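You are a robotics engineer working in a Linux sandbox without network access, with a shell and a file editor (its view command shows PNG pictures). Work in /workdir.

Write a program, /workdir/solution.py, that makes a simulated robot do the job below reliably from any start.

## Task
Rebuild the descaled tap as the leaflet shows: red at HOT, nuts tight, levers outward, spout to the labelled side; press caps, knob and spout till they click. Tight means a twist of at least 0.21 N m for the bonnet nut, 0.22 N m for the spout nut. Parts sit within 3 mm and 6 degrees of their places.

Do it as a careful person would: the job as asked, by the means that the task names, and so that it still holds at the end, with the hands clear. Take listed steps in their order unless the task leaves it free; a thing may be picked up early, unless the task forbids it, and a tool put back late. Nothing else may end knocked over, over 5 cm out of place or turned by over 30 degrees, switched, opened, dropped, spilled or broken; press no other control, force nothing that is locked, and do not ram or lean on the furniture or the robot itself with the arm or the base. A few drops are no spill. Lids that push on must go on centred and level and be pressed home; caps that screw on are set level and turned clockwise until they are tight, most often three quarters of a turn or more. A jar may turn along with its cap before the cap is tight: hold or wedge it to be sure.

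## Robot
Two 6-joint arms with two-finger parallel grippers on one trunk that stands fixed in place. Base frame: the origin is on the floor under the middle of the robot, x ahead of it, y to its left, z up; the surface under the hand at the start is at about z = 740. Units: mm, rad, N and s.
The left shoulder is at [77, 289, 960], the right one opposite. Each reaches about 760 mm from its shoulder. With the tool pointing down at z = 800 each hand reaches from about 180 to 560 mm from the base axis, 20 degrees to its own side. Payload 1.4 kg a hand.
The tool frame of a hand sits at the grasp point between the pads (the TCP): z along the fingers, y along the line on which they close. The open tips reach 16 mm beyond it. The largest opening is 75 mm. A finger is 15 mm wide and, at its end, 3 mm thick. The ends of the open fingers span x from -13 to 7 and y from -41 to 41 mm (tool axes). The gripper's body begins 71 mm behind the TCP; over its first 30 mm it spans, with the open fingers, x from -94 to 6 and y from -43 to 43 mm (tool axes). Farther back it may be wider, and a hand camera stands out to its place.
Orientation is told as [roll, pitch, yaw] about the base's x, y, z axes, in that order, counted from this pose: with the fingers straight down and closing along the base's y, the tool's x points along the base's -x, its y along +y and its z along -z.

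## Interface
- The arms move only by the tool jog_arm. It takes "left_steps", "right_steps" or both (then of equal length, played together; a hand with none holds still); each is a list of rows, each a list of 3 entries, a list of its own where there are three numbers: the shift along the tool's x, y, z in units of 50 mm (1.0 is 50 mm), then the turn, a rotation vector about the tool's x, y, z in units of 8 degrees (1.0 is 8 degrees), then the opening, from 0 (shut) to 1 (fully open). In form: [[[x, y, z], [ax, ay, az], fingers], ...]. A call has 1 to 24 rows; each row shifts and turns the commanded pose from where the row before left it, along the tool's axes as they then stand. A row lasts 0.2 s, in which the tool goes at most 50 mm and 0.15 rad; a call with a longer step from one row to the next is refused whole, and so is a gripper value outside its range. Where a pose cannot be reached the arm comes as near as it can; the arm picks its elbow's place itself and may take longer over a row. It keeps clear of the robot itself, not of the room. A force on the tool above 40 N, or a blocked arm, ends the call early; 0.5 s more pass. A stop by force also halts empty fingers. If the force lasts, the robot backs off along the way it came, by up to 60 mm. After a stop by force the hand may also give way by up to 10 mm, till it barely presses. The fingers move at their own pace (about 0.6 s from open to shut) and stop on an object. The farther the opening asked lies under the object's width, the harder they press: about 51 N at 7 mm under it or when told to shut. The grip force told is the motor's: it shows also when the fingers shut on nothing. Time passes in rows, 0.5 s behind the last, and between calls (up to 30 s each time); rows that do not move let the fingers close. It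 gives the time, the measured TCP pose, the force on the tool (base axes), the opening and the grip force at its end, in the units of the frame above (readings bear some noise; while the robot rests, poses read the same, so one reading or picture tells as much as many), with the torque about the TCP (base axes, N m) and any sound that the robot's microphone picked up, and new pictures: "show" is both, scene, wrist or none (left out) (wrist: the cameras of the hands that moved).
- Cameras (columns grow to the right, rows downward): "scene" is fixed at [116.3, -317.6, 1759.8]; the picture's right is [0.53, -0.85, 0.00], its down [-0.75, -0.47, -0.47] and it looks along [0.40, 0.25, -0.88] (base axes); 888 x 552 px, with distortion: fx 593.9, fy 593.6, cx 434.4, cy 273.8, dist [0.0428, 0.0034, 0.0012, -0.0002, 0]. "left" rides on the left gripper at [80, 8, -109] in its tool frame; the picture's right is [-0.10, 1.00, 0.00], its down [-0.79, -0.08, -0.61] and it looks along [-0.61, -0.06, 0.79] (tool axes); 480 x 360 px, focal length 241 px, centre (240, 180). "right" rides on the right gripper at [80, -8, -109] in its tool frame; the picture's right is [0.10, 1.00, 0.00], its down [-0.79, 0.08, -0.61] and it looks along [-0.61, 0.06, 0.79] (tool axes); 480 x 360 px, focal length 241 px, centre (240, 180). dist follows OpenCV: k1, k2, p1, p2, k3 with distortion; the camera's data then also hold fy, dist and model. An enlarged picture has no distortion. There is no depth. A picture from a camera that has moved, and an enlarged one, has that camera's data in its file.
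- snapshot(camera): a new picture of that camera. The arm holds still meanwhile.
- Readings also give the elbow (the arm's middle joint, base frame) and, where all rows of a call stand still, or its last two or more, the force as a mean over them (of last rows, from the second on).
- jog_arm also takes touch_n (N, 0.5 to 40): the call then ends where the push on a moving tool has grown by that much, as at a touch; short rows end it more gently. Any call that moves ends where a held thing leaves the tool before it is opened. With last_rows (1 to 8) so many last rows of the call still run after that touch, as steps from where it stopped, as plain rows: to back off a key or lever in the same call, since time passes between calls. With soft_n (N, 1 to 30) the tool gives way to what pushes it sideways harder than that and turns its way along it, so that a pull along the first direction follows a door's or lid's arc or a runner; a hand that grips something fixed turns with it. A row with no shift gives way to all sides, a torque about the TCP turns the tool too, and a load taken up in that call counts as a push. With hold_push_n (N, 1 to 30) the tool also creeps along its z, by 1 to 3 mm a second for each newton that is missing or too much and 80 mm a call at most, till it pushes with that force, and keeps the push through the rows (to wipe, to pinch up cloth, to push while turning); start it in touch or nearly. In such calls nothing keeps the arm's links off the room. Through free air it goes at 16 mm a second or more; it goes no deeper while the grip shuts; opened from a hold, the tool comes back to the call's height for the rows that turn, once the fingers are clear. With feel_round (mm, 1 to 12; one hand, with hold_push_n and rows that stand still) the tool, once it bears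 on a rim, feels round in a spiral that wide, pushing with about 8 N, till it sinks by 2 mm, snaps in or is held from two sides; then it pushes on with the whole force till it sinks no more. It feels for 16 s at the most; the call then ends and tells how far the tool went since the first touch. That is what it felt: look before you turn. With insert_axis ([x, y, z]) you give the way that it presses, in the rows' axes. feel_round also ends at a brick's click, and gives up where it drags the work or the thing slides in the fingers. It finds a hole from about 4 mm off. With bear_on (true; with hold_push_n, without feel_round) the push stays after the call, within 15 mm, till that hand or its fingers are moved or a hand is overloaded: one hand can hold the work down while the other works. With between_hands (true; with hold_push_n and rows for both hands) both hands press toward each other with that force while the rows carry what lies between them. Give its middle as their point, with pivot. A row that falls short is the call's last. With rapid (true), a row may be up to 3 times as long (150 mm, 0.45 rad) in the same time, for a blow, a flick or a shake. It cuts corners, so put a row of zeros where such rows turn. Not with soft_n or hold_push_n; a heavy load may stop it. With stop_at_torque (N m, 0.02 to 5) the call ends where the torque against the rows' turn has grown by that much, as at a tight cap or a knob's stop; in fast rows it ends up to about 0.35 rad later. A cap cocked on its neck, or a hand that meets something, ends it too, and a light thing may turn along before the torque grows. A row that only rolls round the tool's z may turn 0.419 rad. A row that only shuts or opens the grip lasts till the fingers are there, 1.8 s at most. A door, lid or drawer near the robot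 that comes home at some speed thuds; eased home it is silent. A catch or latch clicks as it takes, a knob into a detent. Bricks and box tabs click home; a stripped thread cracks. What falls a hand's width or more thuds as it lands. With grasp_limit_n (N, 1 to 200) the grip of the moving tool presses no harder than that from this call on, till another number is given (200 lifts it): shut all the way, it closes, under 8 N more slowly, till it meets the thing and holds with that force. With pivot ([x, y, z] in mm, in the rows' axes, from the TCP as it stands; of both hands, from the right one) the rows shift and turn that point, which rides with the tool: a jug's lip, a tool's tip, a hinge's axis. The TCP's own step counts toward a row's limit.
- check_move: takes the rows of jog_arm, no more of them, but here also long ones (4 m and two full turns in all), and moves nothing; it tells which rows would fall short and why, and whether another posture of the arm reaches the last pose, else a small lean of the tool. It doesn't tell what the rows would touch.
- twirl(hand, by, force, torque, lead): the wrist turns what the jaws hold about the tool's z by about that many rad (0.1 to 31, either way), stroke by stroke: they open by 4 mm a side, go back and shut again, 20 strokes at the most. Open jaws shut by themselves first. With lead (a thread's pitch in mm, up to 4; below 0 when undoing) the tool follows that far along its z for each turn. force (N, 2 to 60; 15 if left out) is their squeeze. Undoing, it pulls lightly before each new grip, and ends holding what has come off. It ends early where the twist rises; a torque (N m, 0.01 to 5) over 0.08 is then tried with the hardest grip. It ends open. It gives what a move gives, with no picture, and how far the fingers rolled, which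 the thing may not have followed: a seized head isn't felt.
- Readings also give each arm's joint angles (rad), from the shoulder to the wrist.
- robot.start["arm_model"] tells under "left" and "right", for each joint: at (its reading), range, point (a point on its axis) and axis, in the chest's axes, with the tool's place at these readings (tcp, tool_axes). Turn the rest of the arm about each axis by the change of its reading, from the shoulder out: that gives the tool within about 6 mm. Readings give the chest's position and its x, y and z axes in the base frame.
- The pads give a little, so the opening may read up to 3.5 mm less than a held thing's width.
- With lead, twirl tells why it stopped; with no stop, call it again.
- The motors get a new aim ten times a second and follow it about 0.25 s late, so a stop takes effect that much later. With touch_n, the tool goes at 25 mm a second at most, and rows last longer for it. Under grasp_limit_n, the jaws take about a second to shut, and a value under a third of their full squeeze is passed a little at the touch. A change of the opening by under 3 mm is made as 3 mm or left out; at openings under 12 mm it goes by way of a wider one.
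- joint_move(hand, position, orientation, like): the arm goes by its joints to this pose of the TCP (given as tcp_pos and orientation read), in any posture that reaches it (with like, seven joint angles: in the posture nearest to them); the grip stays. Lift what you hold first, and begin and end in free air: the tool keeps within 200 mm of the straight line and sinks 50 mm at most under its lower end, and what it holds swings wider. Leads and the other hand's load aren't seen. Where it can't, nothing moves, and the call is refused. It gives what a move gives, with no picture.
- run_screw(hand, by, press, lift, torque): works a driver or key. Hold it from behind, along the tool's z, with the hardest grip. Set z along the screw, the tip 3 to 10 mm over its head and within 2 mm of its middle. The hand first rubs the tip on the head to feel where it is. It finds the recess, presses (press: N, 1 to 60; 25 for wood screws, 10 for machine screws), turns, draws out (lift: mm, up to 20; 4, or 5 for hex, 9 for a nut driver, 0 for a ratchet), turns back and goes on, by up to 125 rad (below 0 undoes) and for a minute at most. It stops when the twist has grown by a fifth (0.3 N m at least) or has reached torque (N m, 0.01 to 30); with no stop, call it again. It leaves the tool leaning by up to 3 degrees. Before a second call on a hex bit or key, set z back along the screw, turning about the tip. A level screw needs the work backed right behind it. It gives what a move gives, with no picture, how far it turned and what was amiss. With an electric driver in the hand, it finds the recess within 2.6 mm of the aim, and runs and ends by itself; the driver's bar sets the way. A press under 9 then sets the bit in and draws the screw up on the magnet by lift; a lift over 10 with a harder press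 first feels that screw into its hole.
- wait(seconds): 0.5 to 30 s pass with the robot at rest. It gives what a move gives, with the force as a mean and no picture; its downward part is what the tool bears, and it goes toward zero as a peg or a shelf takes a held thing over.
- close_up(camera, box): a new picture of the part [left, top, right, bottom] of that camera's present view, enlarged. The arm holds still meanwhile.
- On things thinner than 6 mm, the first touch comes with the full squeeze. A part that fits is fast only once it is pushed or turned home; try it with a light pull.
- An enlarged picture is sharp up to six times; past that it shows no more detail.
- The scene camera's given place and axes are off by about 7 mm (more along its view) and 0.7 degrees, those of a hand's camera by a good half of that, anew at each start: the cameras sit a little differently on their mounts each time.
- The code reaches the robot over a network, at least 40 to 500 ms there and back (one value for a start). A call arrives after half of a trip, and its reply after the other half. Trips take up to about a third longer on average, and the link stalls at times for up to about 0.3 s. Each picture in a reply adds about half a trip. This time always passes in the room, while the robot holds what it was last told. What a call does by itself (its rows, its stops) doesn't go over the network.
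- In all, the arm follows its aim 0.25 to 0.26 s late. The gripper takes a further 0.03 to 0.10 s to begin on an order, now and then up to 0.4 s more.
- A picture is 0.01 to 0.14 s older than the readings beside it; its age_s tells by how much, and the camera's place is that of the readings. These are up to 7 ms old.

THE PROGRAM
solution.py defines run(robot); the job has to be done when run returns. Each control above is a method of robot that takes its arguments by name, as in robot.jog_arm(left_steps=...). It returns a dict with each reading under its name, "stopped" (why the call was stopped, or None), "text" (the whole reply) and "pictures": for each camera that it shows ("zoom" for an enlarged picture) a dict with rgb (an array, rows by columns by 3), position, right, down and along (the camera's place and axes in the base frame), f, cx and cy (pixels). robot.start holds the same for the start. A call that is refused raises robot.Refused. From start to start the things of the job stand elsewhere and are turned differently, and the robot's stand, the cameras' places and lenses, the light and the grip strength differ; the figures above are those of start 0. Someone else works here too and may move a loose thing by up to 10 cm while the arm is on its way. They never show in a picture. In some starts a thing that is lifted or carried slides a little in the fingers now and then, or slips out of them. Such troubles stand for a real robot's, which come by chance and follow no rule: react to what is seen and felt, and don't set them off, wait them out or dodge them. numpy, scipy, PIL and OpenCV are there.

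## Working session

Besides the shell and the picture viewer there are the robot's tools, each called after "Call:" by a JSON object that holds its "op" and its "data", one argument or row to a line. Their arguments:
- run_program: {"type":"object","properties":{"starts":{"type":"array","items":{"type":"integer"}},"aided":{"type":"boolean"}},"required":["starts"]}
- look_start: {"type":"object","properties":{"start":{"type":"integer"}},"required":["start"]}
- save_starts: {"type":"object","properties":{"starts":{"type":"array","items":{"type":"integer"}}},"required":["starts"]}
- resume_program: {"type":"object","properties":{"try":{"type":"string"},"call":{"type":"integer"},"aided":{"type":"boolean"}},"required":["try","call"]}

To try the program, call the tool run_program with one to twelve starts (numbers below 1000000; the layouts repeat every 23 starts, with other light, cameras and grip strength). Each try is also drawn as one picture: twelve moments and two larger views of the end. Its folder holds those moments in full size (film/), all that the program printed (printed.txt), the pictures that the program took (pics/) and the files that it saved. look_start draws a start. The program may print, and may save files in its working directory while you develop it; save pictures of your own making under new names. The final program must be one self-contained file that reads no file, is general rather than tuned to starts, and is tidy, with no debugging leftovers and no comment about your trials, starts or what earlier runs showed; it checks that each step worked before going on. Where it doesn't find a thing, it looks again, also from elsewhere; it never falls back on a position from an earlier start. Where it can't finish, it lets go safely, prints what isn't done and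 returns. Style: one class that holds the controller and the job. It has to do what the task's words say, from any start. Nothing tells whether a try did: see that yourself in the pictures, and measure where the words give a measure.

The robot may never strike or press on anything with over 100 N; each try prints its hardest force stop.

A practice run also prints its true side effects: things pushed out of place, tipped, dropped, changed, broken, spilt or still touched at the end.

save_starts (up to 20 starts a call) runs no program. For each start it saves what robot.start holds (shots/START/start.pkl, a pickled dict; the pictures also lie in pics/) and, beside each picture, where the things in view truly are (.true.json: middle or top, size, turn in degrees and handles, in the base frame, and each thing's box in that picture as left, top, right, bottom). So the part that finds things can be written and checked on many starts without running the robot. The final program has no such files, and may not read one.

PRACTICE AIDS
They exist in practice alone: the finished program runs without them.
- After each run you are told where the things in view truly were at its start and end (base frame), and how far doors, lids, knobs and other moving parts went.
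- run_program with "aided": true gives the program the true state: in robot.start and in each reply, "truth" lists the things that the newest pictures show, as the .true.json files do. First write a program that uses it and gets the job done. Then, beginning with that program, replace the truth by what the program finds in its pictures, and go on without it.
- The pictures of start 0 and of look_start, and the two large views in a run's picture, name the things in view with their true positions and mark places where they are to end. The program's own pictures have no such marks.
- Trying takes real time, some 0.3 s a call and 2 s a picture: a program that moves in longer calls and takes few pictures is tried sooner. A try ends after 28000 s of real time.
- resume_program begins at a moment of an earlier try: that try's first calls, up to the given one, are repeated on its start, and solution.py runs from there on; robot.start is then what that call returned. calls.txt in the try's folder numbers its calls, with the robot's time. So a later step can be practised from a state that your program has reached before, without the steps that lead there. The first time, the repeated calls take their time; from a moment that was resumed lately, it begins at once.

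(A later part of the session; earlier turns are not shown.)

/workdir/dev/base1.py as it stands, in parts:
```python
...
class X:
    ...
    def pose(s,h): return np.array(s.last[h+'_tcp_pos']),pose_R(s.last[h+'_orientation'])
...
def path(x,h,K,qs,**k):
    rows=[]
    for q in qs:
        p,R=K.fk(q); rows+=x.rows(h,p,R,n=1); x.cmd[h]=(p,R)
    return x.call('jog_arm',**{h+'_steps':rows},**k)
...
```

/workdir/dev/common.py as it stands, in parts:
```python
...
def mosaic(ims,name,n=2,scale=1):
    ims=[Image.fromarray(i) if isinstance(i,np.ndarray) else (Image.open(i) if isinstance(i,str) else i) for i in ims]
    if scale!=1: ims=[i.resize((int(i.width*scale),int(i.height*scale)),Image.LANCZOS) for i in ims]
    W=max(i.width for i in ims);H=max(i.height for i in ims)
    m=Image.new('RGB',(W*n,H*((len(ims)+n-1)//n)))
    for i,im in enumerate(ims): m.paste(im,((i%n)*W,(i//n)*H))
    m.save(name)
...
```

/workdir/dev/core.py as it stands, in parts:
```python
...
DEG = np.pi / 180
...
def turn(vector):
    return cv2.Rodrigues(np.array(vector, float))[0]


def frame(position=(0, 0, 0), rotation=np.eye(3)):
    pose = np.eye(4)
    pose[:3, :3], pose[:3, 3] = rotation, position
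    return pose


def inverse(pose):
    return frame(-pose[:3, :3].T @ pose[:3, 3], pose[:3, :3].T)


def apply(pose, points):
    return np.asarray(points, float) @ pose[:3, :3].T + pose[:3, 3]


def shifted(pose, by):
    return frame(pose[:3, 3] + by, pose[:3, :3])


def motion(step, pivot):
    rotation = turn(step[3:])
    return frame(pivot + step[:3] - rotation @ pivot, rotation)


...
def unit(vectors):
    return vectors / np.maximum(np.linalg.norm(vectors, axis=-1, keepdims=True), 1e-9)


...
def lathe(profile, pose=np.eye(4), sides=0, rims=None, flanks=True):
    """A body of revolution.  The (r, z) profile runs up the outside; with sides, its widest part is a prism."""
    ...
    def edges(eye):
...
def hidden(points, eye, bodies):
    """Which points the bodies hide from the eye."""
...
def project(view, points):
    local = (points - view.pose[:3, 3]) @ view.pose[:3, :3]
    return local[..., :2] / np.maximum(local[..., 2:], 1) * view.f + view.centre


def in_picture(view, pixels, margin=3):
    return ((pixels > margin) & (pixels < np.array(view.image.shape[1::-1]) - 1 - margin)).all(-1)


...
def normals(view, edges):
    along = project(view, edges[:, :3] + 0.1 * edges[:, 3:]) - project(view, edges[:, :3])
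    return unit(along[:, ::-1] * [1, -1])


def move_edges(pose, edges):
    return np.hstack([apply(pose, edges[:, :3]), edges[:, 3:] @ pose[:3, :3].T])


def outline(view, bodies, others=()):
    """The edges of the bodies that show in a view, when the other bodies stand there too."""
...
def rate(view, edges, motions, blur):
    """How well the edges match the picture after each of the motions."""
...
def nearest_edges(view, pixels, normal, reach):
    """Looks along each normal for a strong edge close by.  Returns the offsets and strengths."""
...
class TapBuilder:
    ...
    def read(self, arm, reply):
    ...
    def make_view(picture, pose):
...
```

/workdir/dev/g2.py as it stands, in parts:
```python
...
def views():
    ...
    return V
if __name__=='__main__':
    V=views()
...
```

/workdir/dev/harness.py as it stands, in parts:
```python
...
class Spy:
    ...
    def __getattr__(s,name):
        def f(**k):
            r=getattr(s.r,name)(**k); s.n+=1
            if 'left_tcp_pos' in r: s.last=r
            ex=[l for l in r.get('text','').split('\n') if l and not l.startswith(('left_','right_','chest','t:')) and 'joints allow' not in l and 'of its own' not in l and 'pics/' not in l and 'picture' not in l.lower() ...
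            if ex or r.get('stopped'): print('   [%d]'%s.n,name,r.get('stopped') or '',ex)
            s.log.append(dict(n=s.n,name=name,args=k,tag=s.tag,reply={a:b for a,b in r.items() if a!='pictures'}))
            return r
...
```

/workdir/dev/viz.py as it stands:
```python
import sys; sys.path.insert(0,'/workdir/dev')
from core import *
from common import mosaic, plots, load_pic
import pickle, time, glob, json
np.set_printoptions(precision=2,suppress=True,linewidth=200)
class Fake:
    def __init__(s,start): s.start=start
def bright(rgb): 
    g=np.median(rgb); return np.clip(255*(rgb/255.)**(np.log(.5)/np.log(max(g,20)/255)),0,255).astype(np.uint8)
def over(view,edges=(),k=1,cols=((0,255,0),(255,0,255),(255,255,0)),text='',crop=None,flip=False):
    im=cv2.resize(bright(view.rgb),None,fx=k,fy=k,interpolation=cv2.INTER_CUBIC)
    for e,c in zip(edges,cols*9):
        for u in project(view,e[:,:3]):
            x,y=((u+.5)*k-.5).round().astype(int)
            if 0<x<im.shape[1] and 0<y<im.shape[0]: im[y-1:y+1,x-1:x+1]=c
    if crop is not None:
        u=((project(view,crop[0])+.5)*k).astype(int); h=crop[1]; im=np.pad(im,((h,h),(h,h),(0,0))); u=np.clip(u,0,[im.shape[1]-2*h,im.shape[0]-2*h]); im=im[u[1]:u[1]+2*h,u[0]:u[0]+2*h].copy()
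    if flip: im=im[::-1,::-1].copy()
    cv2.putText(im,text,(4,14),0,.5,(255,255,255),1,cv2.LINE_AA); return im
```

Call:
{"op": "run_program", "data": {
  "starts": [4]
}}

```text
start 4: the program ran to its end; ended at 281 s after 168 calls; force stops 0; side effects: none; picture: runs/010_start4/film.png
truly, at the start (base frame, mm): trim ring middle [406.0, -224.0, 744.0], turned -99.0 degrees; trim ring middle [378.0, -322.0, 744.0], turned -89.0 degrees; trim ring middle [421.0, -468.0, 744.0], turned -68.0 degrees; seat washer middle [407.0, 106.0, 745.0], turned -110.0 degrees; red cartridge middle [585.0, 220.0, 791.0], turned -90.0 degrees; valve bell middle [456.0, -318.0, 761.0], turned -94.0 degrees; tap lever middle [654.0, -234.0, 746.0], turned -107.0 degrees; seat washer middle [395.0, 159.0, 745.0], turned -57.0 degrees; blue cartridge middle [585.0, 275.0, 791.0], turned -90.0 degrees; valve bell middle [466.0, -394.0, 761.0], turned -99.0 degrees; tap lever middle [647.0, -447.0, 746.0], turned -127.0 degrees; spout seal middle [421.0, 46.0, 745.0], turned -59.0 degrees; lift rod middle [585.0, 165.0, 785.0], turned -90.0 degrees; bonnet nut middle [490.0, 169.0, 747.0], turned -106.0 degrees; red index cap middle [553.0, -404.0, 746.0], turned -92.0 degrees; bonnet nut middle [437.0, 271.0, 747.0], turned -120.0 degrees
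truly, at the end (base frame, mm): trim ring middle [406.0, -224.0, 744.0], turned -99.0 degrees; trim ring middle [378.0, -322.0, 744.0], turned -89.0 degrees; trim ring middle [421.0, -468.0, 744.0], turned -68.0 degrees; seat washer middle [407.0, 106.0, 745.0], turned -110.0 degrees; red cartridge middle [585.0, 220.0, 791.0], turned -90.0 degrees; valve bell middle [456.0, -318.0, 761.0], turned -94.0 degrees; tap lever middle [654.0, -234.0, 746.0], turned -107.0 degrees; seat washer middle [395.0, 159.0, 745.0], turned -57.0 degrees; blue cartridge middle [585.0, 275.0, 791.0], turned -90.0 degrees; valve bell middle [466.0, -394.0, 761.0], turned -99.0 degrees; tap lever middle [647.0, -447.0, 746.0], turned -127.0 degrees; spout seal middle [421.0, 46.0, 745.0], turned -59.0 degrees; lift rod middle [585.0, 165.0, 785.0], turned -90.0 degrees; bonnet nut middle [490.0, 169.0, 747.0], turned -106.0 degrees; red index cap middle [553.0, -404.0, 746.0], turned -92.0 degrees; bonnet nut middle [437.0, 271.0, 747.0], turned -120.0 degrees
   [6] snapshot  ['taken']
right 0.82 [-1.28 -5.5  -3.1 ]
   [8] snapshot  ['taken']
right 0.89 [ 3.4  -1.34  3.79]
   [10] snapshot  ['taken']
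right 0.92 [ 1.8  -2.23  0.98]
   [12] snapshot  ['taken']
right 0.85 [0.23 0.92 0.04]
   [14] snapshot  ['taken']
right 0.81 [ 1.18 -1.6   0.79]
   [16] snapshot  ['taken']
   [19] snapshot  ['taken']
   [22] snapshot  ['taken']
   [26] snapshot  ['taken']
   [29] snapshot  ['taken']
   [32] snapshot  ['taken']
   [36] snapshot  ['taken']
   [39] snapshot  ['taken']
   [42] snapshot  ['taken']
   [45] snapshot  ['taken']
   [48] snapshot  ['taken']
   [51] snapshot  ['taken']
   [55] snapshot  ['taken']
   [58] snapshot  ['taken']
   [61] snapshot  ['taken']
   [64] snapshot  ['taken']
   [67] snapshot  ['taken']
   [70] snapshot  ['taken']
   [74] snapshot  ['taken']
   [77] snapshot  ['taken']
   [80] snapshot  ['taken']
   [83] snapshot  ['taken']
   [86] snapshot  ['taken']
   [89] snapshot  ['taken']
   [92] snapshot  ['taken']
   [95] snapshot  ['taken']
   [98] snapshot  ['taken']
   [103] snapshot  ['taken']
left 0.86 [ 0.01 10.17 -6.96]
skip
   [105] snapshot  ['taken']
left 0.85 [ 4.43 -0.66  3.08]
   [107] snapshot  ['taken']
left 0.86 [-0.81  1.6  -0.12]
   [109] snapshot  ['taken']
left 0.85 [1.55 1.98 0.19]
   [111] snapshot  ['taken']
   [114] snapshot  ['taken']
   [117] snapshot  ['taken']
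   [121] snapshot  ['taken']
   [124] snapshot  ['taken']
   [127] snapshot  ['taken']
   [131] snapshot  ['taken']
   [134] snapshot  ['taken']
   [137] snapshot  ['taken']
   [141] snapshot  ['taken']
   [144] snapshot  ['taken']
   [147] snapshot  ['taken']
   [150] snapshot  ['taken']
   [153] snapshot  ['taken']
   [156] snapshot  ['taken']
   [159] snapshot  ['taken']
   [162] snapshot  ['taken']
   [165] snapshot  ['taken']
calls 168 sim t 280.7 real 188 cpu 7
```

```bash
cd /workdir && sed -i "s/and 'joints allow' not in l/and 'joints allow' not in l and l!='taken'/" dev/harness.py && python3 - <<'E'
import sys; sys.path.insert(0,'dev')
from viz import *
V=pickle.load(open('runs/010_start4/log.pkl','rb'))['out']['v']
ims=[over(v[4],text=v[0],flip=True)[:,40:440] for v in V]
mosaic(ims[:18:3]+ims[1:18:3]+ims[2:18:3],'m1.png',6,.8)
mosaic(ims[27::3]+ims[28::3]+ims[29::3],'m2.png',6,.8)
E
```

```text
(no output)
```

View /workdir/m1.png

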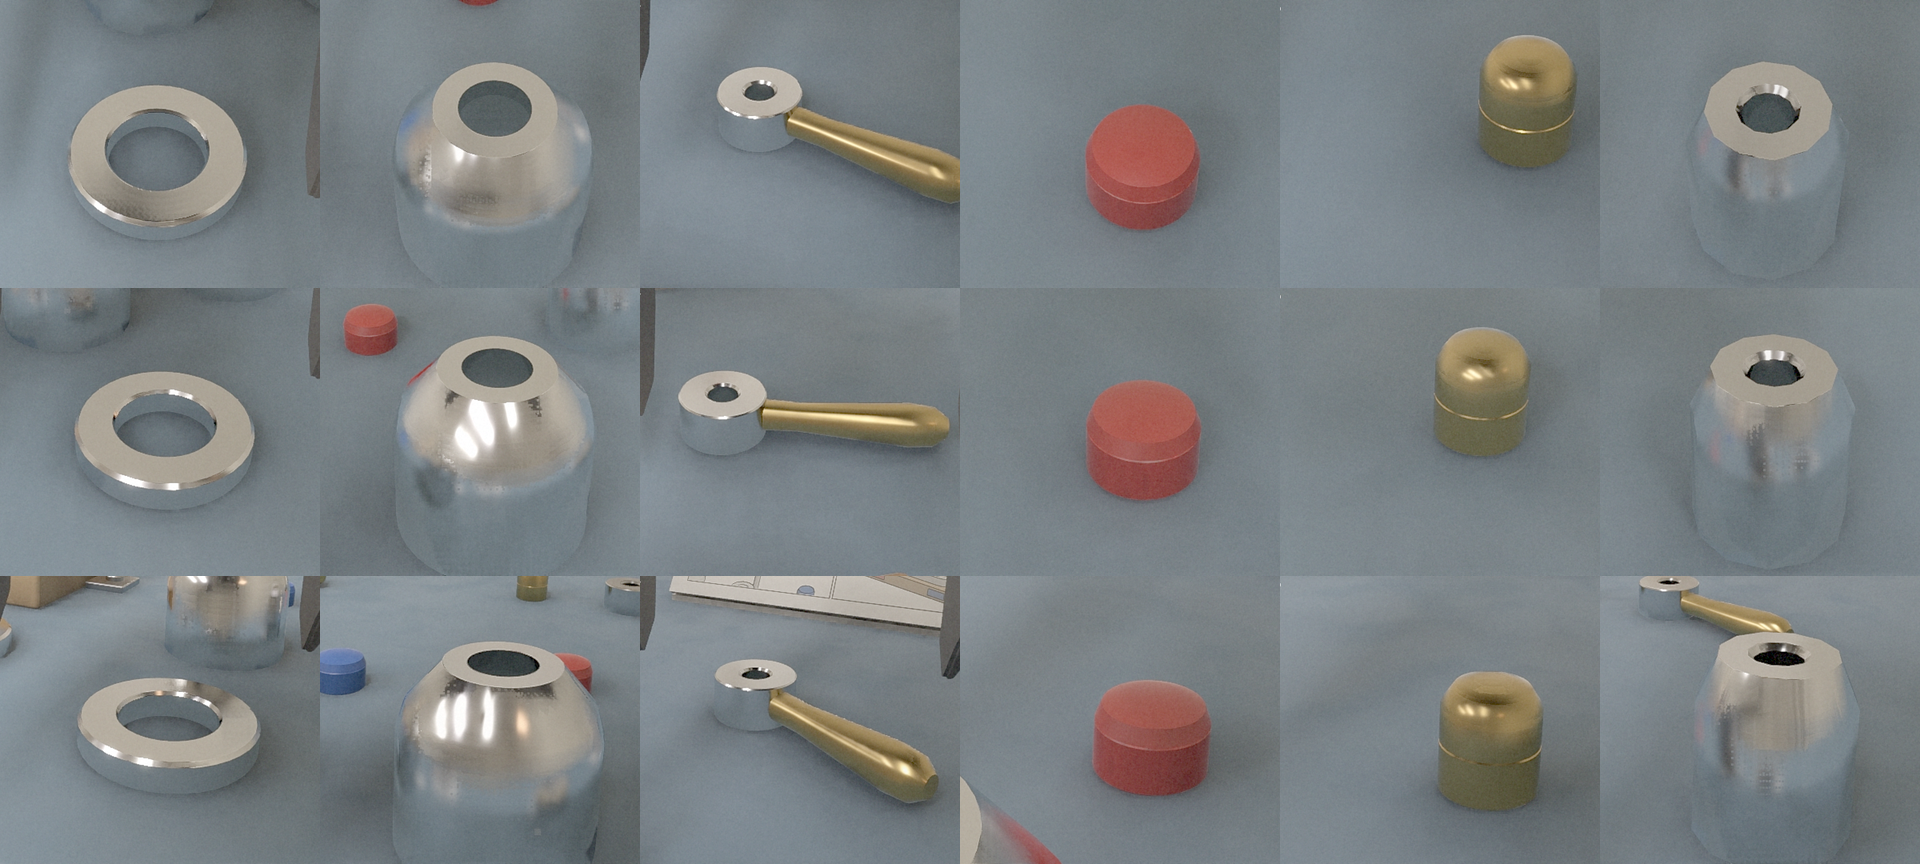

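View /workdir/m2.png

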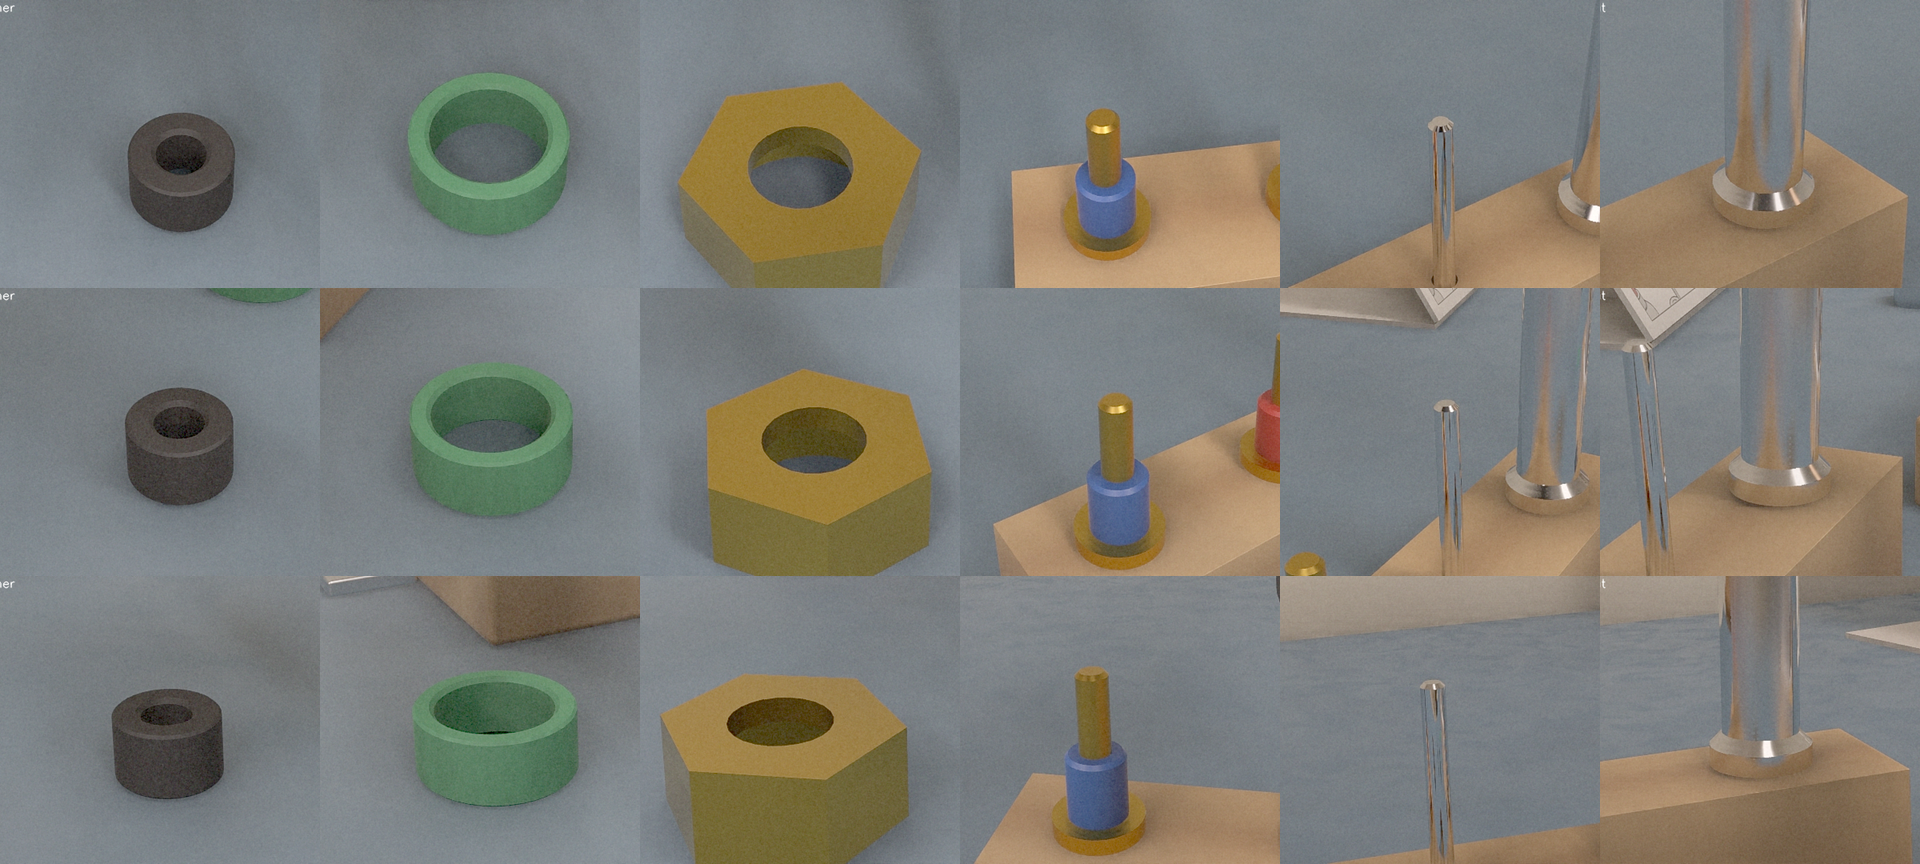

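```bash
cd /workdir && cat > dev/shape.py <<'E'
from viz import *
import core
def seg(a,b,spacing=2):
    a,b=np.array(a,float),np.array(b,float);n=10
    return np.hstack([a+(np.arange(n)[:,None]+.5)/n*(b-a),np.tile(unit(b-a),(n,1))])
def circ(r,z):
    a=(np.arange(48)+.5)*2*np.pi/48;c,s=np.cos(a),np.sin(a); return np.column_stack([r*c,r*s,np.full(48,z),-s,c,0*a])
core.segment=seg;core.circle=circ
ALONG=frame([0,0,6.5],turn([0,np.pi/2,0]))
S={
'ring':(dict(r=24.5,c=1.5,cz=1.5,ri=14.2,ci=.8,ciz=.8),lambda p:[lathe([(p.ri,0),(p.r,0),(p.r,8-p.cz),(p.r-p.c,8),(p.ri+p.ci,8),(p.ri,8-p.ciz)])]),
'bell':(dict(r=23.5,z1=25,r2=20,z2=34,rt=13,rh=7.6),lambda p:[lathe([(21,0),(p.r,0),(p.r,p.z1),(p.r2,p.z2),(p.rt,42),(p.rh,42),(p.rh,40),(21,24)],rims=[1,4,5])]),
'lever':(dict(r=12.5,c=.6,ri=4.3,ci=1,h0=4,h1=6,x1=56,x2=62,h2=5,x3=65.5,h3=2.5,hz=6.5),lambda p:[lathe([(p.ri,0),(p.r,0),(p.r,13-p.c),(p.r-p.c,13),(p.ri+p.ci,13),(p.ri,13-p.ci)]),lathe([(0,12),(p.h0,12),(p.h1,p.x1),(p.h2,p.x2),(p.h3,p.x3),(0,p.x3)],frame([0,0,p.hz],ALONG[:3,:3]),rims=[4])]),
'cap':(dict(r=9,z1=8,r2=8.2,z2=10.6),lambda p:[lathe([(0,0),(p.r,0),(p.r,p.z1),(p.r2,p.z2),(4.5,11.7),(0,12)],rims=[1,2,3])]),
'knob':(dict(r=8,g=8,z1=15,r2=6.8,z2=18.3,r3=4,z3=19.8),lambda p:[lathe([(0,0),(p.r,0),(p.r,p.g),(p.r,p.z1),(p.r2,p.z2),(p.r3,p.z3),(0,p.z3+.2)],rims=[1,2,5])]),
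'snut':(dict(r=18,z1=28,h=40,rt=12.3,ri=5.3,ci=1.3,ciz=1.3),lambda p:[lathe([(13,0),(p.r,0),(p.r,p.z1),(p.rt,p.h),(p.ri+p.ci,p.h),(p.ri,p.h-p.ciz),(p.ri,30),(13,25)],rims=[1,3,4,5])]),
'washer':(dict(r=8.4,c=.5,ri=3.5,ci=.7),lambda p:[lathe([(p.ri,0),(p.r-p.c,0),(p.r,p.c),(p.r,10-p.c),(p.r-p.c,10),(p.ri+p.ci,10),(p.ri,10-p.ci)],rims=[2,3,4,5,6])]),
'seal':(dict(r=12.4,c=.4,ri=9.3,ci=.7),lambda p:[lathe([(p.ri,0),(p.r-p.c,0),(p.r,p.c),(p.r,10-p.c),(p.r-p.c,10),(p.ri+p.ci,10),(p.ri,10-p.ci)],rims=[0,2,3,5,6])]),
'nut':(dict(r=16,h=14,ri=7.7,t=3),lambda p:[lathe([(13.2,0),(p.r,0),(p.r,p.h),(p.ri,p.h),(p.ri,p.h-p.t),(13.2,p.h-p.t)],sides=6,rims=[1,2,3,4])]),
'cart':(dict(rf=11.5,zf=43,rb=7,zb=60,cb=.8,rs=4,cs=1,zs=78),lambda p:[lathe([(0,40),(p.rf,40),(p.rf,p.zf),(p.rb,p.zf),(p.rb,p.zb-p.cb),(p.rb-p.cb,p.zb),(p.rs,p.zb),(p.rs,p.zs-p.cs),(p.rs-p.cs,p.zs),(0,p.zs)])]),
'rod':(dict(r=3,c=1),lambda p:[lathe([(0,40),(p.r,40),(p.r,90-p.c),(p.r-p.c,90),(0,90)],rims=[2,3])]),
'spout':(dict(rc=12.5,z1=45,z2=47.5,r=10),lambda p:[lathe([(0,40),(p.rc,40),(p.rc,p.z1),(p.r,p.z2),(p.r,110),(0,110)],rims=[1,2,3])]),
}
def full(v):
    w=TapBuilder.make_view(dict(rgb=v.rgb,f=v.f,cx=v.centre[0]+.5,cy=v.centre[1]+.5),v.pose); w.grain=v.grain; return w
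def alledges(v,solids,pose):
    return np.vstack([move_edges(pose@s.pose,s.edges(apply(inverse(pose@s.pose),v.pose[:3,3]))) for s in solids])
def bundle(name,views,poses,sig=(1.2,1.2,1.2,.005,.005,.005),yaw=False,S=S):
    p0,mk=S[name]; keys=list(p0); x0=np.array([p0[k] for k in keys],float); n=len(keys)
    sol=lambda x:mk(Record(**dict(zip(keys,x[:n]))))
    x=np.r_[x0,np.zeros(6*len(views)+3)]; sg=np.r_[[1.]*n,np.tile(sig[:5]+(1. if yaw else .001,),len(views)),3,3,.7]
    P=lambda x,i:motion(x[n+6*i:n+6*i+6]+np.r_[x[-3:],0,0,0],poses[i][:3,3])@poses[i]
    for reach in(5,4,3,2,1.5,1.2):
        M=[]; so=sol(x)
        for i,v in enumerate(views):
            e=alledges(v,so,P(x,i)); ok=in_picture(v,project(v,e[:,:3]))&~hidden(e[:,:3],v.pose[:3,3],[Record(pose=P(x,i),solids=so)]+getattr(v,'occ',[]))
            px,nr=project(v,e[ok,:3]),normals(v,e[ok]); o,s=nearest_edges(v,px,nr,reach*v.grain); M.append((ok,nr,px+nr*o[:,None],s/(s+3)))
        def f(x):
            so=sol(x); return np.concatenate([((project(v,alledges(v,so,P(x,i))[m[0],:3])-m[2])*m[1]).sum(1)*m[3]/v.grain/(reach*.25) for i,(v,m) in enumerate(zip(views,M))]+[(x-np.r_[x0,np.zeros(len(x)-n)])/sg])
        x=least_squares(f,x,loss='cauchy',x_scale=sg,max_nfev=6).x
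    print(name,{k:round(float(a),2) for k,a in zip(keys,x)},x[-3:],[x[n+6*i:n+6*i+3].round(1).tolist() for i in range(len(views))])
    return [outline(v,[Record(pose=P(x,i),solids=sol(x))],getattr(v,'occ',[])) for i,v in enumerate(views)]
if __name__=='__main__':
  V=pickle.load(open('runs/010_start4/log.pkl','rb'))['out']['v']; ims=[]
  for name in sys.argv[1:]:
    W=[v for v in V if v[0]==name]; views=[full(v[4]) for v in W]; poses=[]; so=S[name][1](Record(**S[name][0]))
    for v,w in zip(views,W):
        best=(-1,)
        for yaw in {'lever':np.arange(-125,-90,2),'nut':np.arange(0,60,3)}.get(name,[0]):
            T=frame([*w[1],740],turn([0,0,yaw*DEG])); e=outline(v,[Record(pose=T,solids=so)]); g=np.arange(-9,9,.4)
            Ms=np.array([frame(a*v.pose[:3,0]+b*v.pose[:3,1]) for a in g for b in g]); s=rate(v,e,Ms,2.5)
            if s.max()>best[0]: best=(s.max(),Ms[s.argmax()]@T,T)
        poses.append(best[1:])
    # common position by triangulation
    A=[];B=[]
    for v,(T,T0) in zip(views,poses):
        d=unit(T[:3,3]-v.pose[:3,3]); Q=np.eye(3)-np.outer(d,d); A.append(Q);B.append(Q@T[:3,3])
    c=np.linalg.lstsq(np.vstack(A+[[[0,0,1]]]),np.concatenate(B+[[740]]),rcond=None)[0]; PP=[]
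    for v,(T,T0) in zip(views,poses):
        d=unit(T[:3,3]-v.pose[:3,3]); PP.append(shifted(T,d*(d@(c-T[:3,3]))))
    print('pos',c,[ (T[:3,3]-c).round(1).tolist() for T in PP])
    E=bundle(name,views,PP,yaw=name in('lever','nut')); ims+=[over(v,[e],flip=True) for v,e in zip(views,E)][1:]
  mosaic(ims,'m1.png',4)
E
python3 dev/shape.py ring bell lever cap knob snut
```

```text
pos [ 376.67 -322.98  739.97] [[-1.2, 1.9, -0.9], [0.7, -0.3, 0.9], [0.5, -1.6, 0.0]]
ring {'r': 25.68, 'c': 0.98, 'cz': 1.3, 'ri': 14.52, 'ci': 0.52, 'ciz': 1.36} [ 5.3   0.12 -4.17] [[0.2, -0.1, -2.9], [-0.1, -2.7, -0.7], [0.1, 1.2, 1.1]]
pos [ 464.32 -397.63  739.65] [[-0.7, 0.9, -0.5], [0.8, 0.1, 0.7], [-0.2, -1.0, -0.5]]
bell {'r': 23.5, 'z1': 24.97, 'r2': 22.41, 'z2': 30.26, 'rt': 13.54, 'rh': 7.97} [-0.71 -0.05  0.15] [[0.3, 0.2, -0.1], [0.2, 0.4, 0.5], [-1.4, -0.8, 0.1]]
pos [ 653.45 -234.15  739.72] [[3.2, -0.2, 3.5], [-0.4, -0.7, -0.3], [-2.8, 0.9, -3.5]]
lever {'r': 12.38, 'c': 0.3, 'ri': 4.32, 'ci': 0.33, 'h0': 3.48, 'h1': 6.09, 'x1': 56.04, 'x2': 61.95, 'h2': 4.75, 'x3': 65.5, 'h3': 2.5, 'hz': 8.42} [ 0.19  0.2  -0.14] [[-1.0, 0.2, 0.5], [0.5, -0.4, -0.5], [0.2, 0.2, -0.5]]
pos [ 551.67 -408.23  739.9 ] [[-0.7, 0.7, -0.6], [0.3, 0.4, 0.0], [0.4, -1.0, 0.5]]Traceback (most recent call last):
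  File "/workdir/dev/shape.py", line 62, in <module>
    E=bundle(name,views,PP,yaw=name in('lever','nut')); ims+=[over(v,[e],flip=True) for v,e in zip(views,E)][1:]
  File "/workdir/dev/shape.py", line 40, in bundle
    x=least_squares(f,x,loss='cauchy',x_scale=sg,max_nfev=6).x
      ~~~~~~~~~~~~~^^^^^^^^^^^^^^^^^^^^^^^^^^^^^^^^^^^^^^^^^
    return func(*args, **kwargs)
    result = trf(vector_fun.fun, vector_fun.jac, x0, f0, J0, lb, ub, ftol, xtol,
                 gtol, max_nfev, x_scale, loss_function, tr_solver,
                 tr_options.copy(), verbose, callback=callback_wrapped)
    return trf_no_bounds(
        fun, jac, x0, f0, J0, ftol, xtol, gtol, max_nfev, x_scale,
        loss_function, tr_solver, tr_options, verbose, callback=callback)
    f_new = fun(x_new)
    self._update_fun()
    ~~~~~~~~~~~~~~~~^^
    self.f = self.fun_wrapped(xp_copy(self.x))
             ~~~~~~~~~~~~~~~~^^^^^^^^^^^^^^^^^
    return np.atleast_1d(self.fun(x))
                         ~~~~~~~~^^^
    return self.f(x, *self.args, **self.kwargs)
           ~~~~~~^^^^^^^^^^^^^^^^^^^^^^^^^^^^^^
  File "/workdir/dev/shape.py", line 39, in f
    so=sol(x); return np.concatenate([((project(v,alledges(v,so,P(x,i))[m[0],:3])-m[2])*m[1]).sum(1)*m[3]/v.grain/(reach*.25) for i,(v,m) in enumerate(zip(views,M))]+[(x-np.r_[x0,np.zeros(len(x)-n)])/sg])
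                                                  ~~~~~~~~~~~~~~~~~~~~~^^^^^^^^^
IndexError: boolean index did not match indexed array along axis 0; size of axis is 204 but size of corresponding boolean axis is 184
```

View /workdir/m1.png

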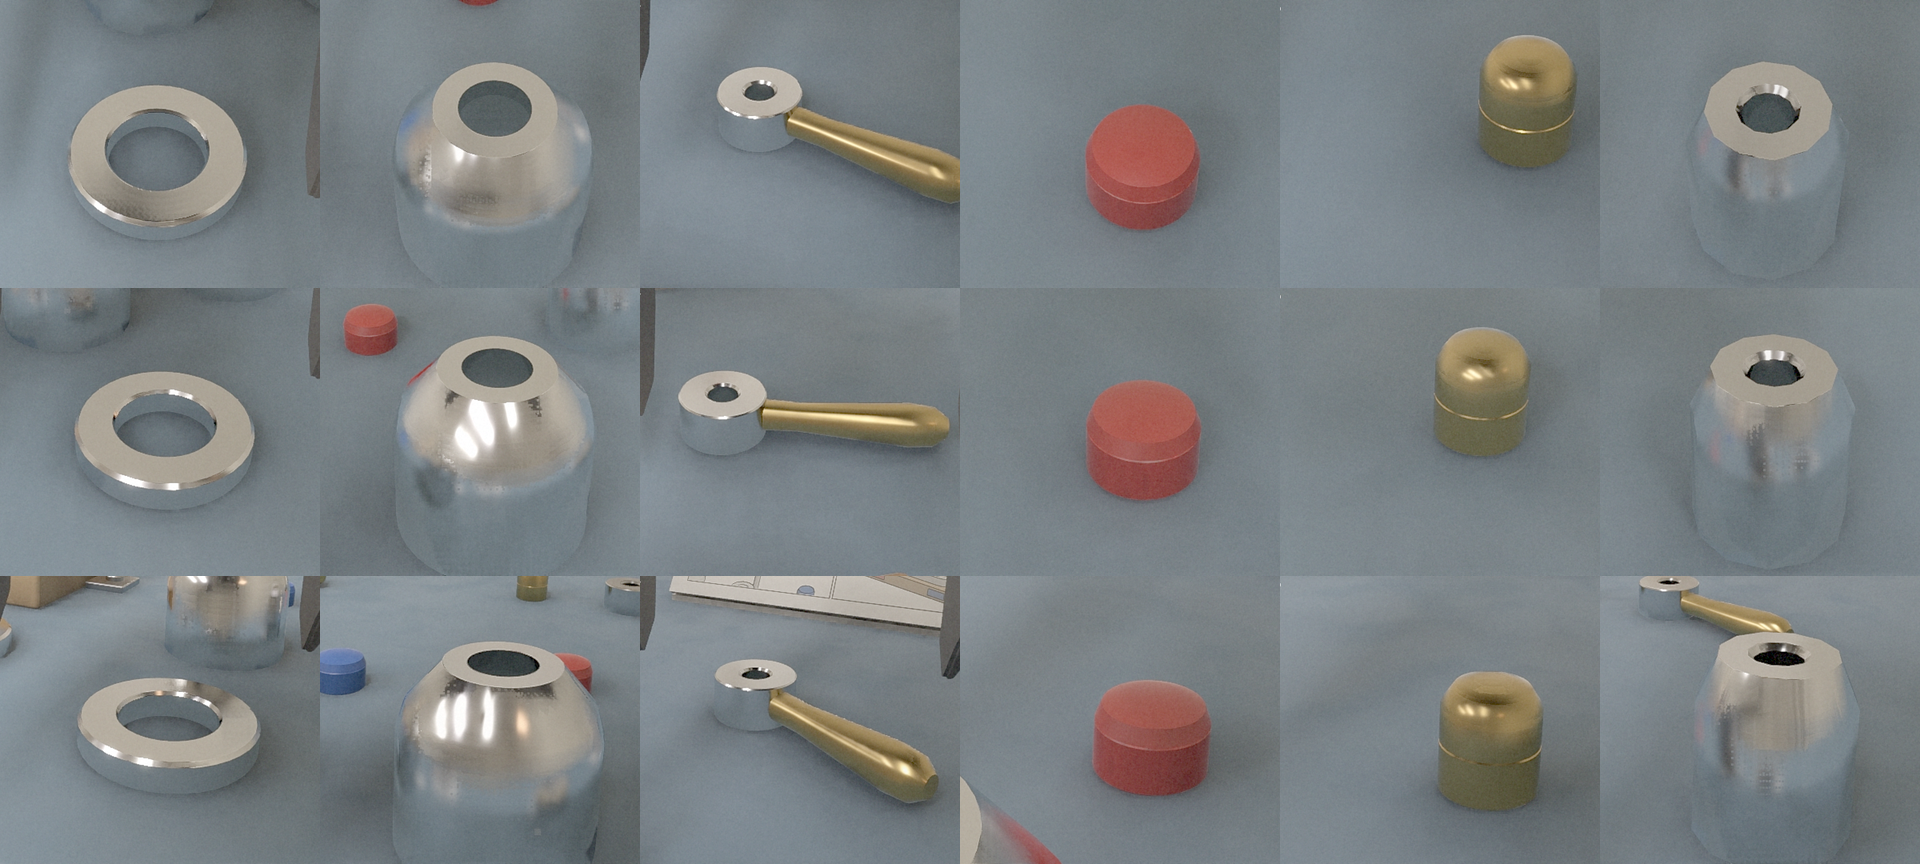

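```bash
cd /workdir && python3 - <<'E'
s=open('dev/shape.py').read()
s=s.replace("core.segment=seg;core.circle=circ","""core.segment=seg;core.circle=circ
src=open('/workdir/src/b_solids.py').read(); i=src.index('def lathe'); j=src.index('def rod')
exec(src[i:j].replace('b[1] - a[1] > 2','b[1] - a[1] > -1e9 and FL.get(tuple(np.round(a*0))+(0,),1) and KEEP(profile,a,b)').replace('if abs(cosine) < 0.95 else ()','').replace('np.arccos(cosine)','np.arccos(np.clip(cosine,-1,1))').replace('/ (z1 - z0)','/ max(z1 - z0,1e-3)'),core.__dict__)
core.FL={}; core.KEEP=lambda pr,a,b:b[1]-a[1]>1e-6 and b[0]>0 and a[0]>0 and not (a[0]==b[0] and a[1]>b[1]); lathe=core.lathe""")
s=s.replace("""        x=least_squares(f,x,loss='cauchy',x_scale=sg,max_nfev=6).x""","""        for it in range(3):
            r=f(x); w=1/np.sqrt(1+r**2); w[-len(x):]=1; w[:-len(x)]*=.4
            J=np.array([(f(x+np.eye(len(x))[k]*sg[k]*1e-3)-r)*1e3 for k in range(len(x))]).T
            x=x-sg*np.linalg.lstsq(J*w[:,None],r*w,rcond=None)[0]""")
s=s.replace("sg=np.r_[[1.]*n,np.tile(sig[:5]+(1. if yaw else .001,),len(views)),3,3,.7]","sg=np.r_[[.7]*n,np.concatenate([(np.array(sig[:5])*(.3 if v.f>3000 else 1)).tolist()+[.1 if yaw else .001] for v in views]),.1,.1,.1]")
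s=s.replace("[:3,3])@poses[i]\n    for reach in(5,4,3,2,1.5,1.2)","[:3,3])@poses[i]\n    for reach in(5,4,3,2.5,2,1.5,1.2)")
s=s.replace("""    E=bundle(name,views,PP""","""    for st,pic,c in SC:
        if c[0]!=name: continue
        R,t=cams[st]; v=TapBuilder.make_view(pic,frame(t,R)); v.grain=1.3; best=(-1,)
        for yaw in {'lever':np.arange(-135,-45,2),'nut':np.arange(0,60,3)}.get(name,[0]):
            T=frame([*c[1],740],turn([0,0,yaw*DEG])); e=outline(v,[Record(pose=T,solids=so)]); g=np.arange(-3,3,.25)
            if name=='lever': T=T@frame([-26.5,0,0]); e=outline(v,[Record(pose=T,solids=so)])
            Ms=np.array([frame([a,b,0]) for a in g for b in g]); s=rate(v,e,Ms,1.5)
            if s.max()>best[0]: best=(s.max(),Ms[s.argmax()]@T)
        views.append(v);PP.append(best[1])
    E=bundle(name,views,PP""")
s=s.replace("ims+=[over(v,[e],flip=True) for v,e in zip(views,E)][1:]","ims+=[over(v,[e],flip=True,crop=(apply(T,[0,0,{'cart':58,'rod':75,'spout':50,'bell':25,'snut':25}.get(name,6)]),150)) for v,e,T in zip(views,E,PP)][:4][-4:]+[np.zeros((9,9,3),np.uint8)]*(4-len(views))")
s=s.replace("mosaic(ims,'m1.png',4)","mosaic(ims,'m1.png',4,1.4)")
s=s.replace("  for name in sys.argv[1:]:","""  cams=pickle.load(open('dev/scenecams.pkl','rb')); SC=[]; NM={'trim ring':'ring','seat washer':'washer','spout seal':'seal','valve bell':'bell','bonnet nut':'nut','red index cap':'cap','tap lever':'lever'}
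  for st in(4,2,7):
    L=pickle.load(open(f'runs/007_start{st}/log.pkl','rb')); Z=[(e['tag'],e['reply']['pictures']['zoom']) for e in L['log'] if e['name']=='close_up' and e['args']['camera']=='scene']; seen=set()
    SC+=[(st,Z[4][1],('cart',(585,220))),(st,Z[3][1],('spout',(585,110)))]
    for tag,p in Z[5:]:
        th=[t for t in L['start']['truth'] if t['centre']==tag][0]
        if th['name'] in NM and th['name'] not in seen and th['name']!='tap lever': SC.append((st,p,(NM[th['name']],tag[:2]))); seen.add(th['name'])
  for name in sys.argv[1:]:""")
s=s.replace("dict(r=24.5,c=1.5,cz=1.5,ri=14.2,ci=.8,ciz=.8)","dict(r=24.7,c=1.2,cz=1.2,ri=13.8,ci=.8,ciz=.8)").replace("r2=20,z2=34,rt=13,rh=7.6","r2=22,z2=30,rt=13.5,rh=8")
s=s.replace("ri=4.3,ci=1,h0=4","ri=4.3,ci=.8,h0=3.5").replace("hz=6.5)","hz=8)")
open('dev/shape.py','w').write(s)
E
python3 dev/shape.py ring bell lever cap | grep -v ^pos
```

```text
ring {'r': 24.46, 'c': 0.99, 'cz': 1.06, 'ri': 14.27, 'ci': -0.0, 'ciz': 1.72} [-0.02  0.01  0.01] [[-0.4, -0.1, 0.3], [-1.1, 0.5, 0.8], [-1.6, -0.4, 0.6], [-0.1, 0.1, 0.0], [-0.1, 0.2, -0.3], [0.1, -0.0, -0.0]]
bell {'r': 23.42, 'z1': 24.51, 'r2': 22.12, 'z2': 30.09, 'rt': 13.53, 'rh': 7.95} [-0.01 -0.    0.  ] [[-0.2, 0.1, 0.4], [-0.8, 0.5, 0.7], [-1.1, -0.0, -0.2], [0.0, -0.1, 0.0], [0.3, 0.2, -0.4], [0.1, 0.0, -0.1]]
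lever {'r': 12.39, 'c': 0.42, 'ri': 4.81, 'ci': 0.08, 'h0': 3.3, 'h1': 5.95, 'x1': 56.05, 'x2': 62.01, 'h2': 5.08, 'x3': 65.5, 'h3': 2.5, 'hz': 8.06} [-0.  0. -0.] [[-0.2, 0.4, -0.0], [-0.4, -0.1, 0.1], [0.1, 0.1, -0.3]]
cap {'r': 8.96, 'z1': 7.17, 'r2': 8.06, 'z2': 10.25} [ 0.01 -0.02  0.03] [[0.2, -0.0, -0.0], [-0.5, 0.3, 0.8], [-0.7, -0.1, 1.0], [0.1, -0.0, 0.1], [0.1, 0.2, -0.1], [0.1, -0.2, 0.2]]
```

View /workdir/m1.png

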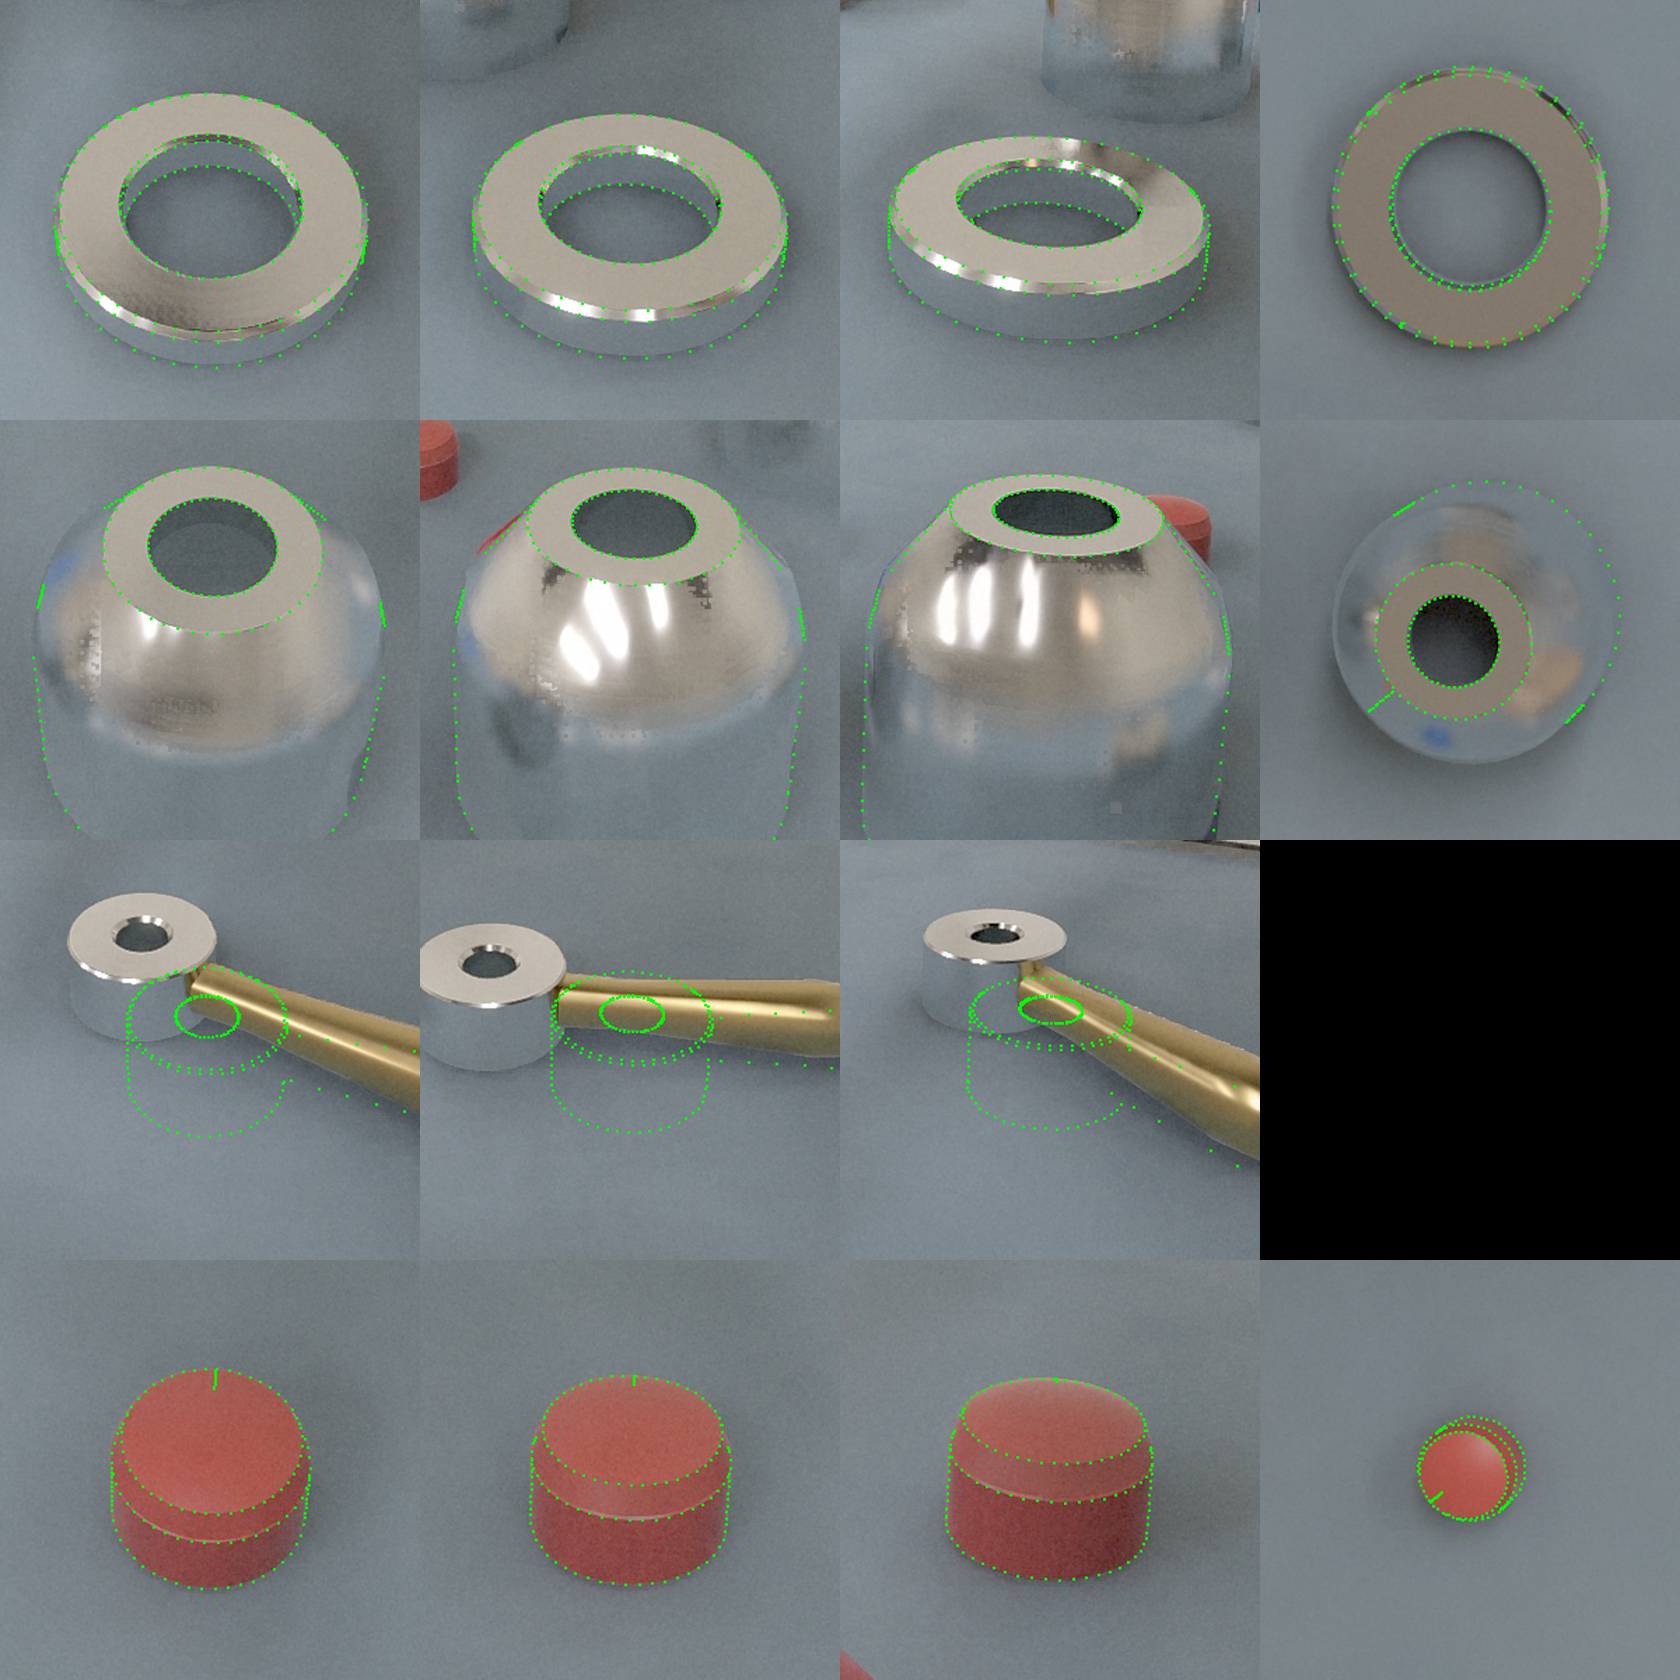

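```bash
cd /workdir && python3 - <<'E'
s=open('dev/shape.py').read()
s=s.replace("""            T=frame([*w[1],740],turn([0,0,yaw*DEG])); e=""","""            T=frame([*w[1],740],turn([0,0,yaw*DEG]))@frame([-26.5*(name=='lever'),0,0]); e=""")
s=s.replace("ri=13.8,ci=.8,ciz=.8","ri=13.4,ci=.8,ciz=.8").replace("[(p.ri,0),(p.r,0),(p.r,8-p.cz),(p.r-p.c,8),(p.ri+p.ci,8),(p.ri,8-p.ciz)])","[(p.ri+p.ci,0),(p.r-.4,0),(p.r,.4),(p.r,8-p.cz),(p.r-p.c,8),(p.ri+p.ci,8),(p.ri,8-p.ciz),(p.ri,p.ciz)],rims=[2,3,4,5,6,7])")
s=s.replace("mosaic(ims,'m1.png',4,1.4)","mosaic(ims,'m1.png',6,1)").replace("[:4][-4:]+[np.zeros((9,9,3),np.uint8)]*(4-len(views))","[:3]")
open('dev/shape.py','w').write(s)
E
python3 dev/shape.py ring lever knob snut washer seal nut cart rod spout | cut -c1-250
```

```text
pos [ 376.67 -323.01  739.85] [[-1.2, 1.9, -0.9], [0.8, -0.3, 1.0], [0.4, -1.7, -0.2]]
ring {'r': 24.44, 'c': 0.96, 'cz': 1.11, 'ri': 13.58, 'ci': 0.69, 'ciz': 1.0} [-0.05  0.01  0.01] [[-0.4, -0.0, 0.4], [-1.0, 0.5, 0.7], [-1.2, -0.7, 0.9], [-0.4, 0.1, 0.0], [-0.0, 0.2, -0.3], [-0.1, -0.1, -0.1]]
pos [ 666.34 -215.08  740.83] [[1.5, -3.5, 0.5], [0.6, 0.8, 0.8], [-2.1, 2.7, -0.5]]Traceback (most recent call last):
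  File "/workdir/dev/shape.py", line 84, in <module>
    E=bundle(name,views,PP,yaw=name in('lever','nut')); ims+=[over(v,[e],flip=True,crop=(apply(T,[0,0,{'cart':58,'rod':75,'spout':50,'bell':25,'snut':25}.get(name,6)]),150)) for v,e,T in zip(views,E,PP)][:3]
  File "/workdir/dev/shape.py", line 44, in bundle
    r=f(x); w=1/np.sqrt(1+r**2); w[-len(x):]=1; w[:-len(x)]*=.4
  File "/workdir/dev/shape.py", line 42, in f
    so=sol(x); return np.concatenate([((project(v,alledges(v,so,P(x,i))[m[0],:3])-m[2])*m[1]).sum(1)*m[3]/v.grain/(reach*.25) for i,(v,m) in enumerate(zip(views,M))]+[(x-np.r_[x0,np.zeros(len(x)-n)])/sg])
                                                  ~~~~~~~~~~~~~~~~~~~~~^^^^^^^^^
IndexError: boolean index did not match indexed array along axis 0; size of axis is 416 but size of corresponding boolean axis is 436
```

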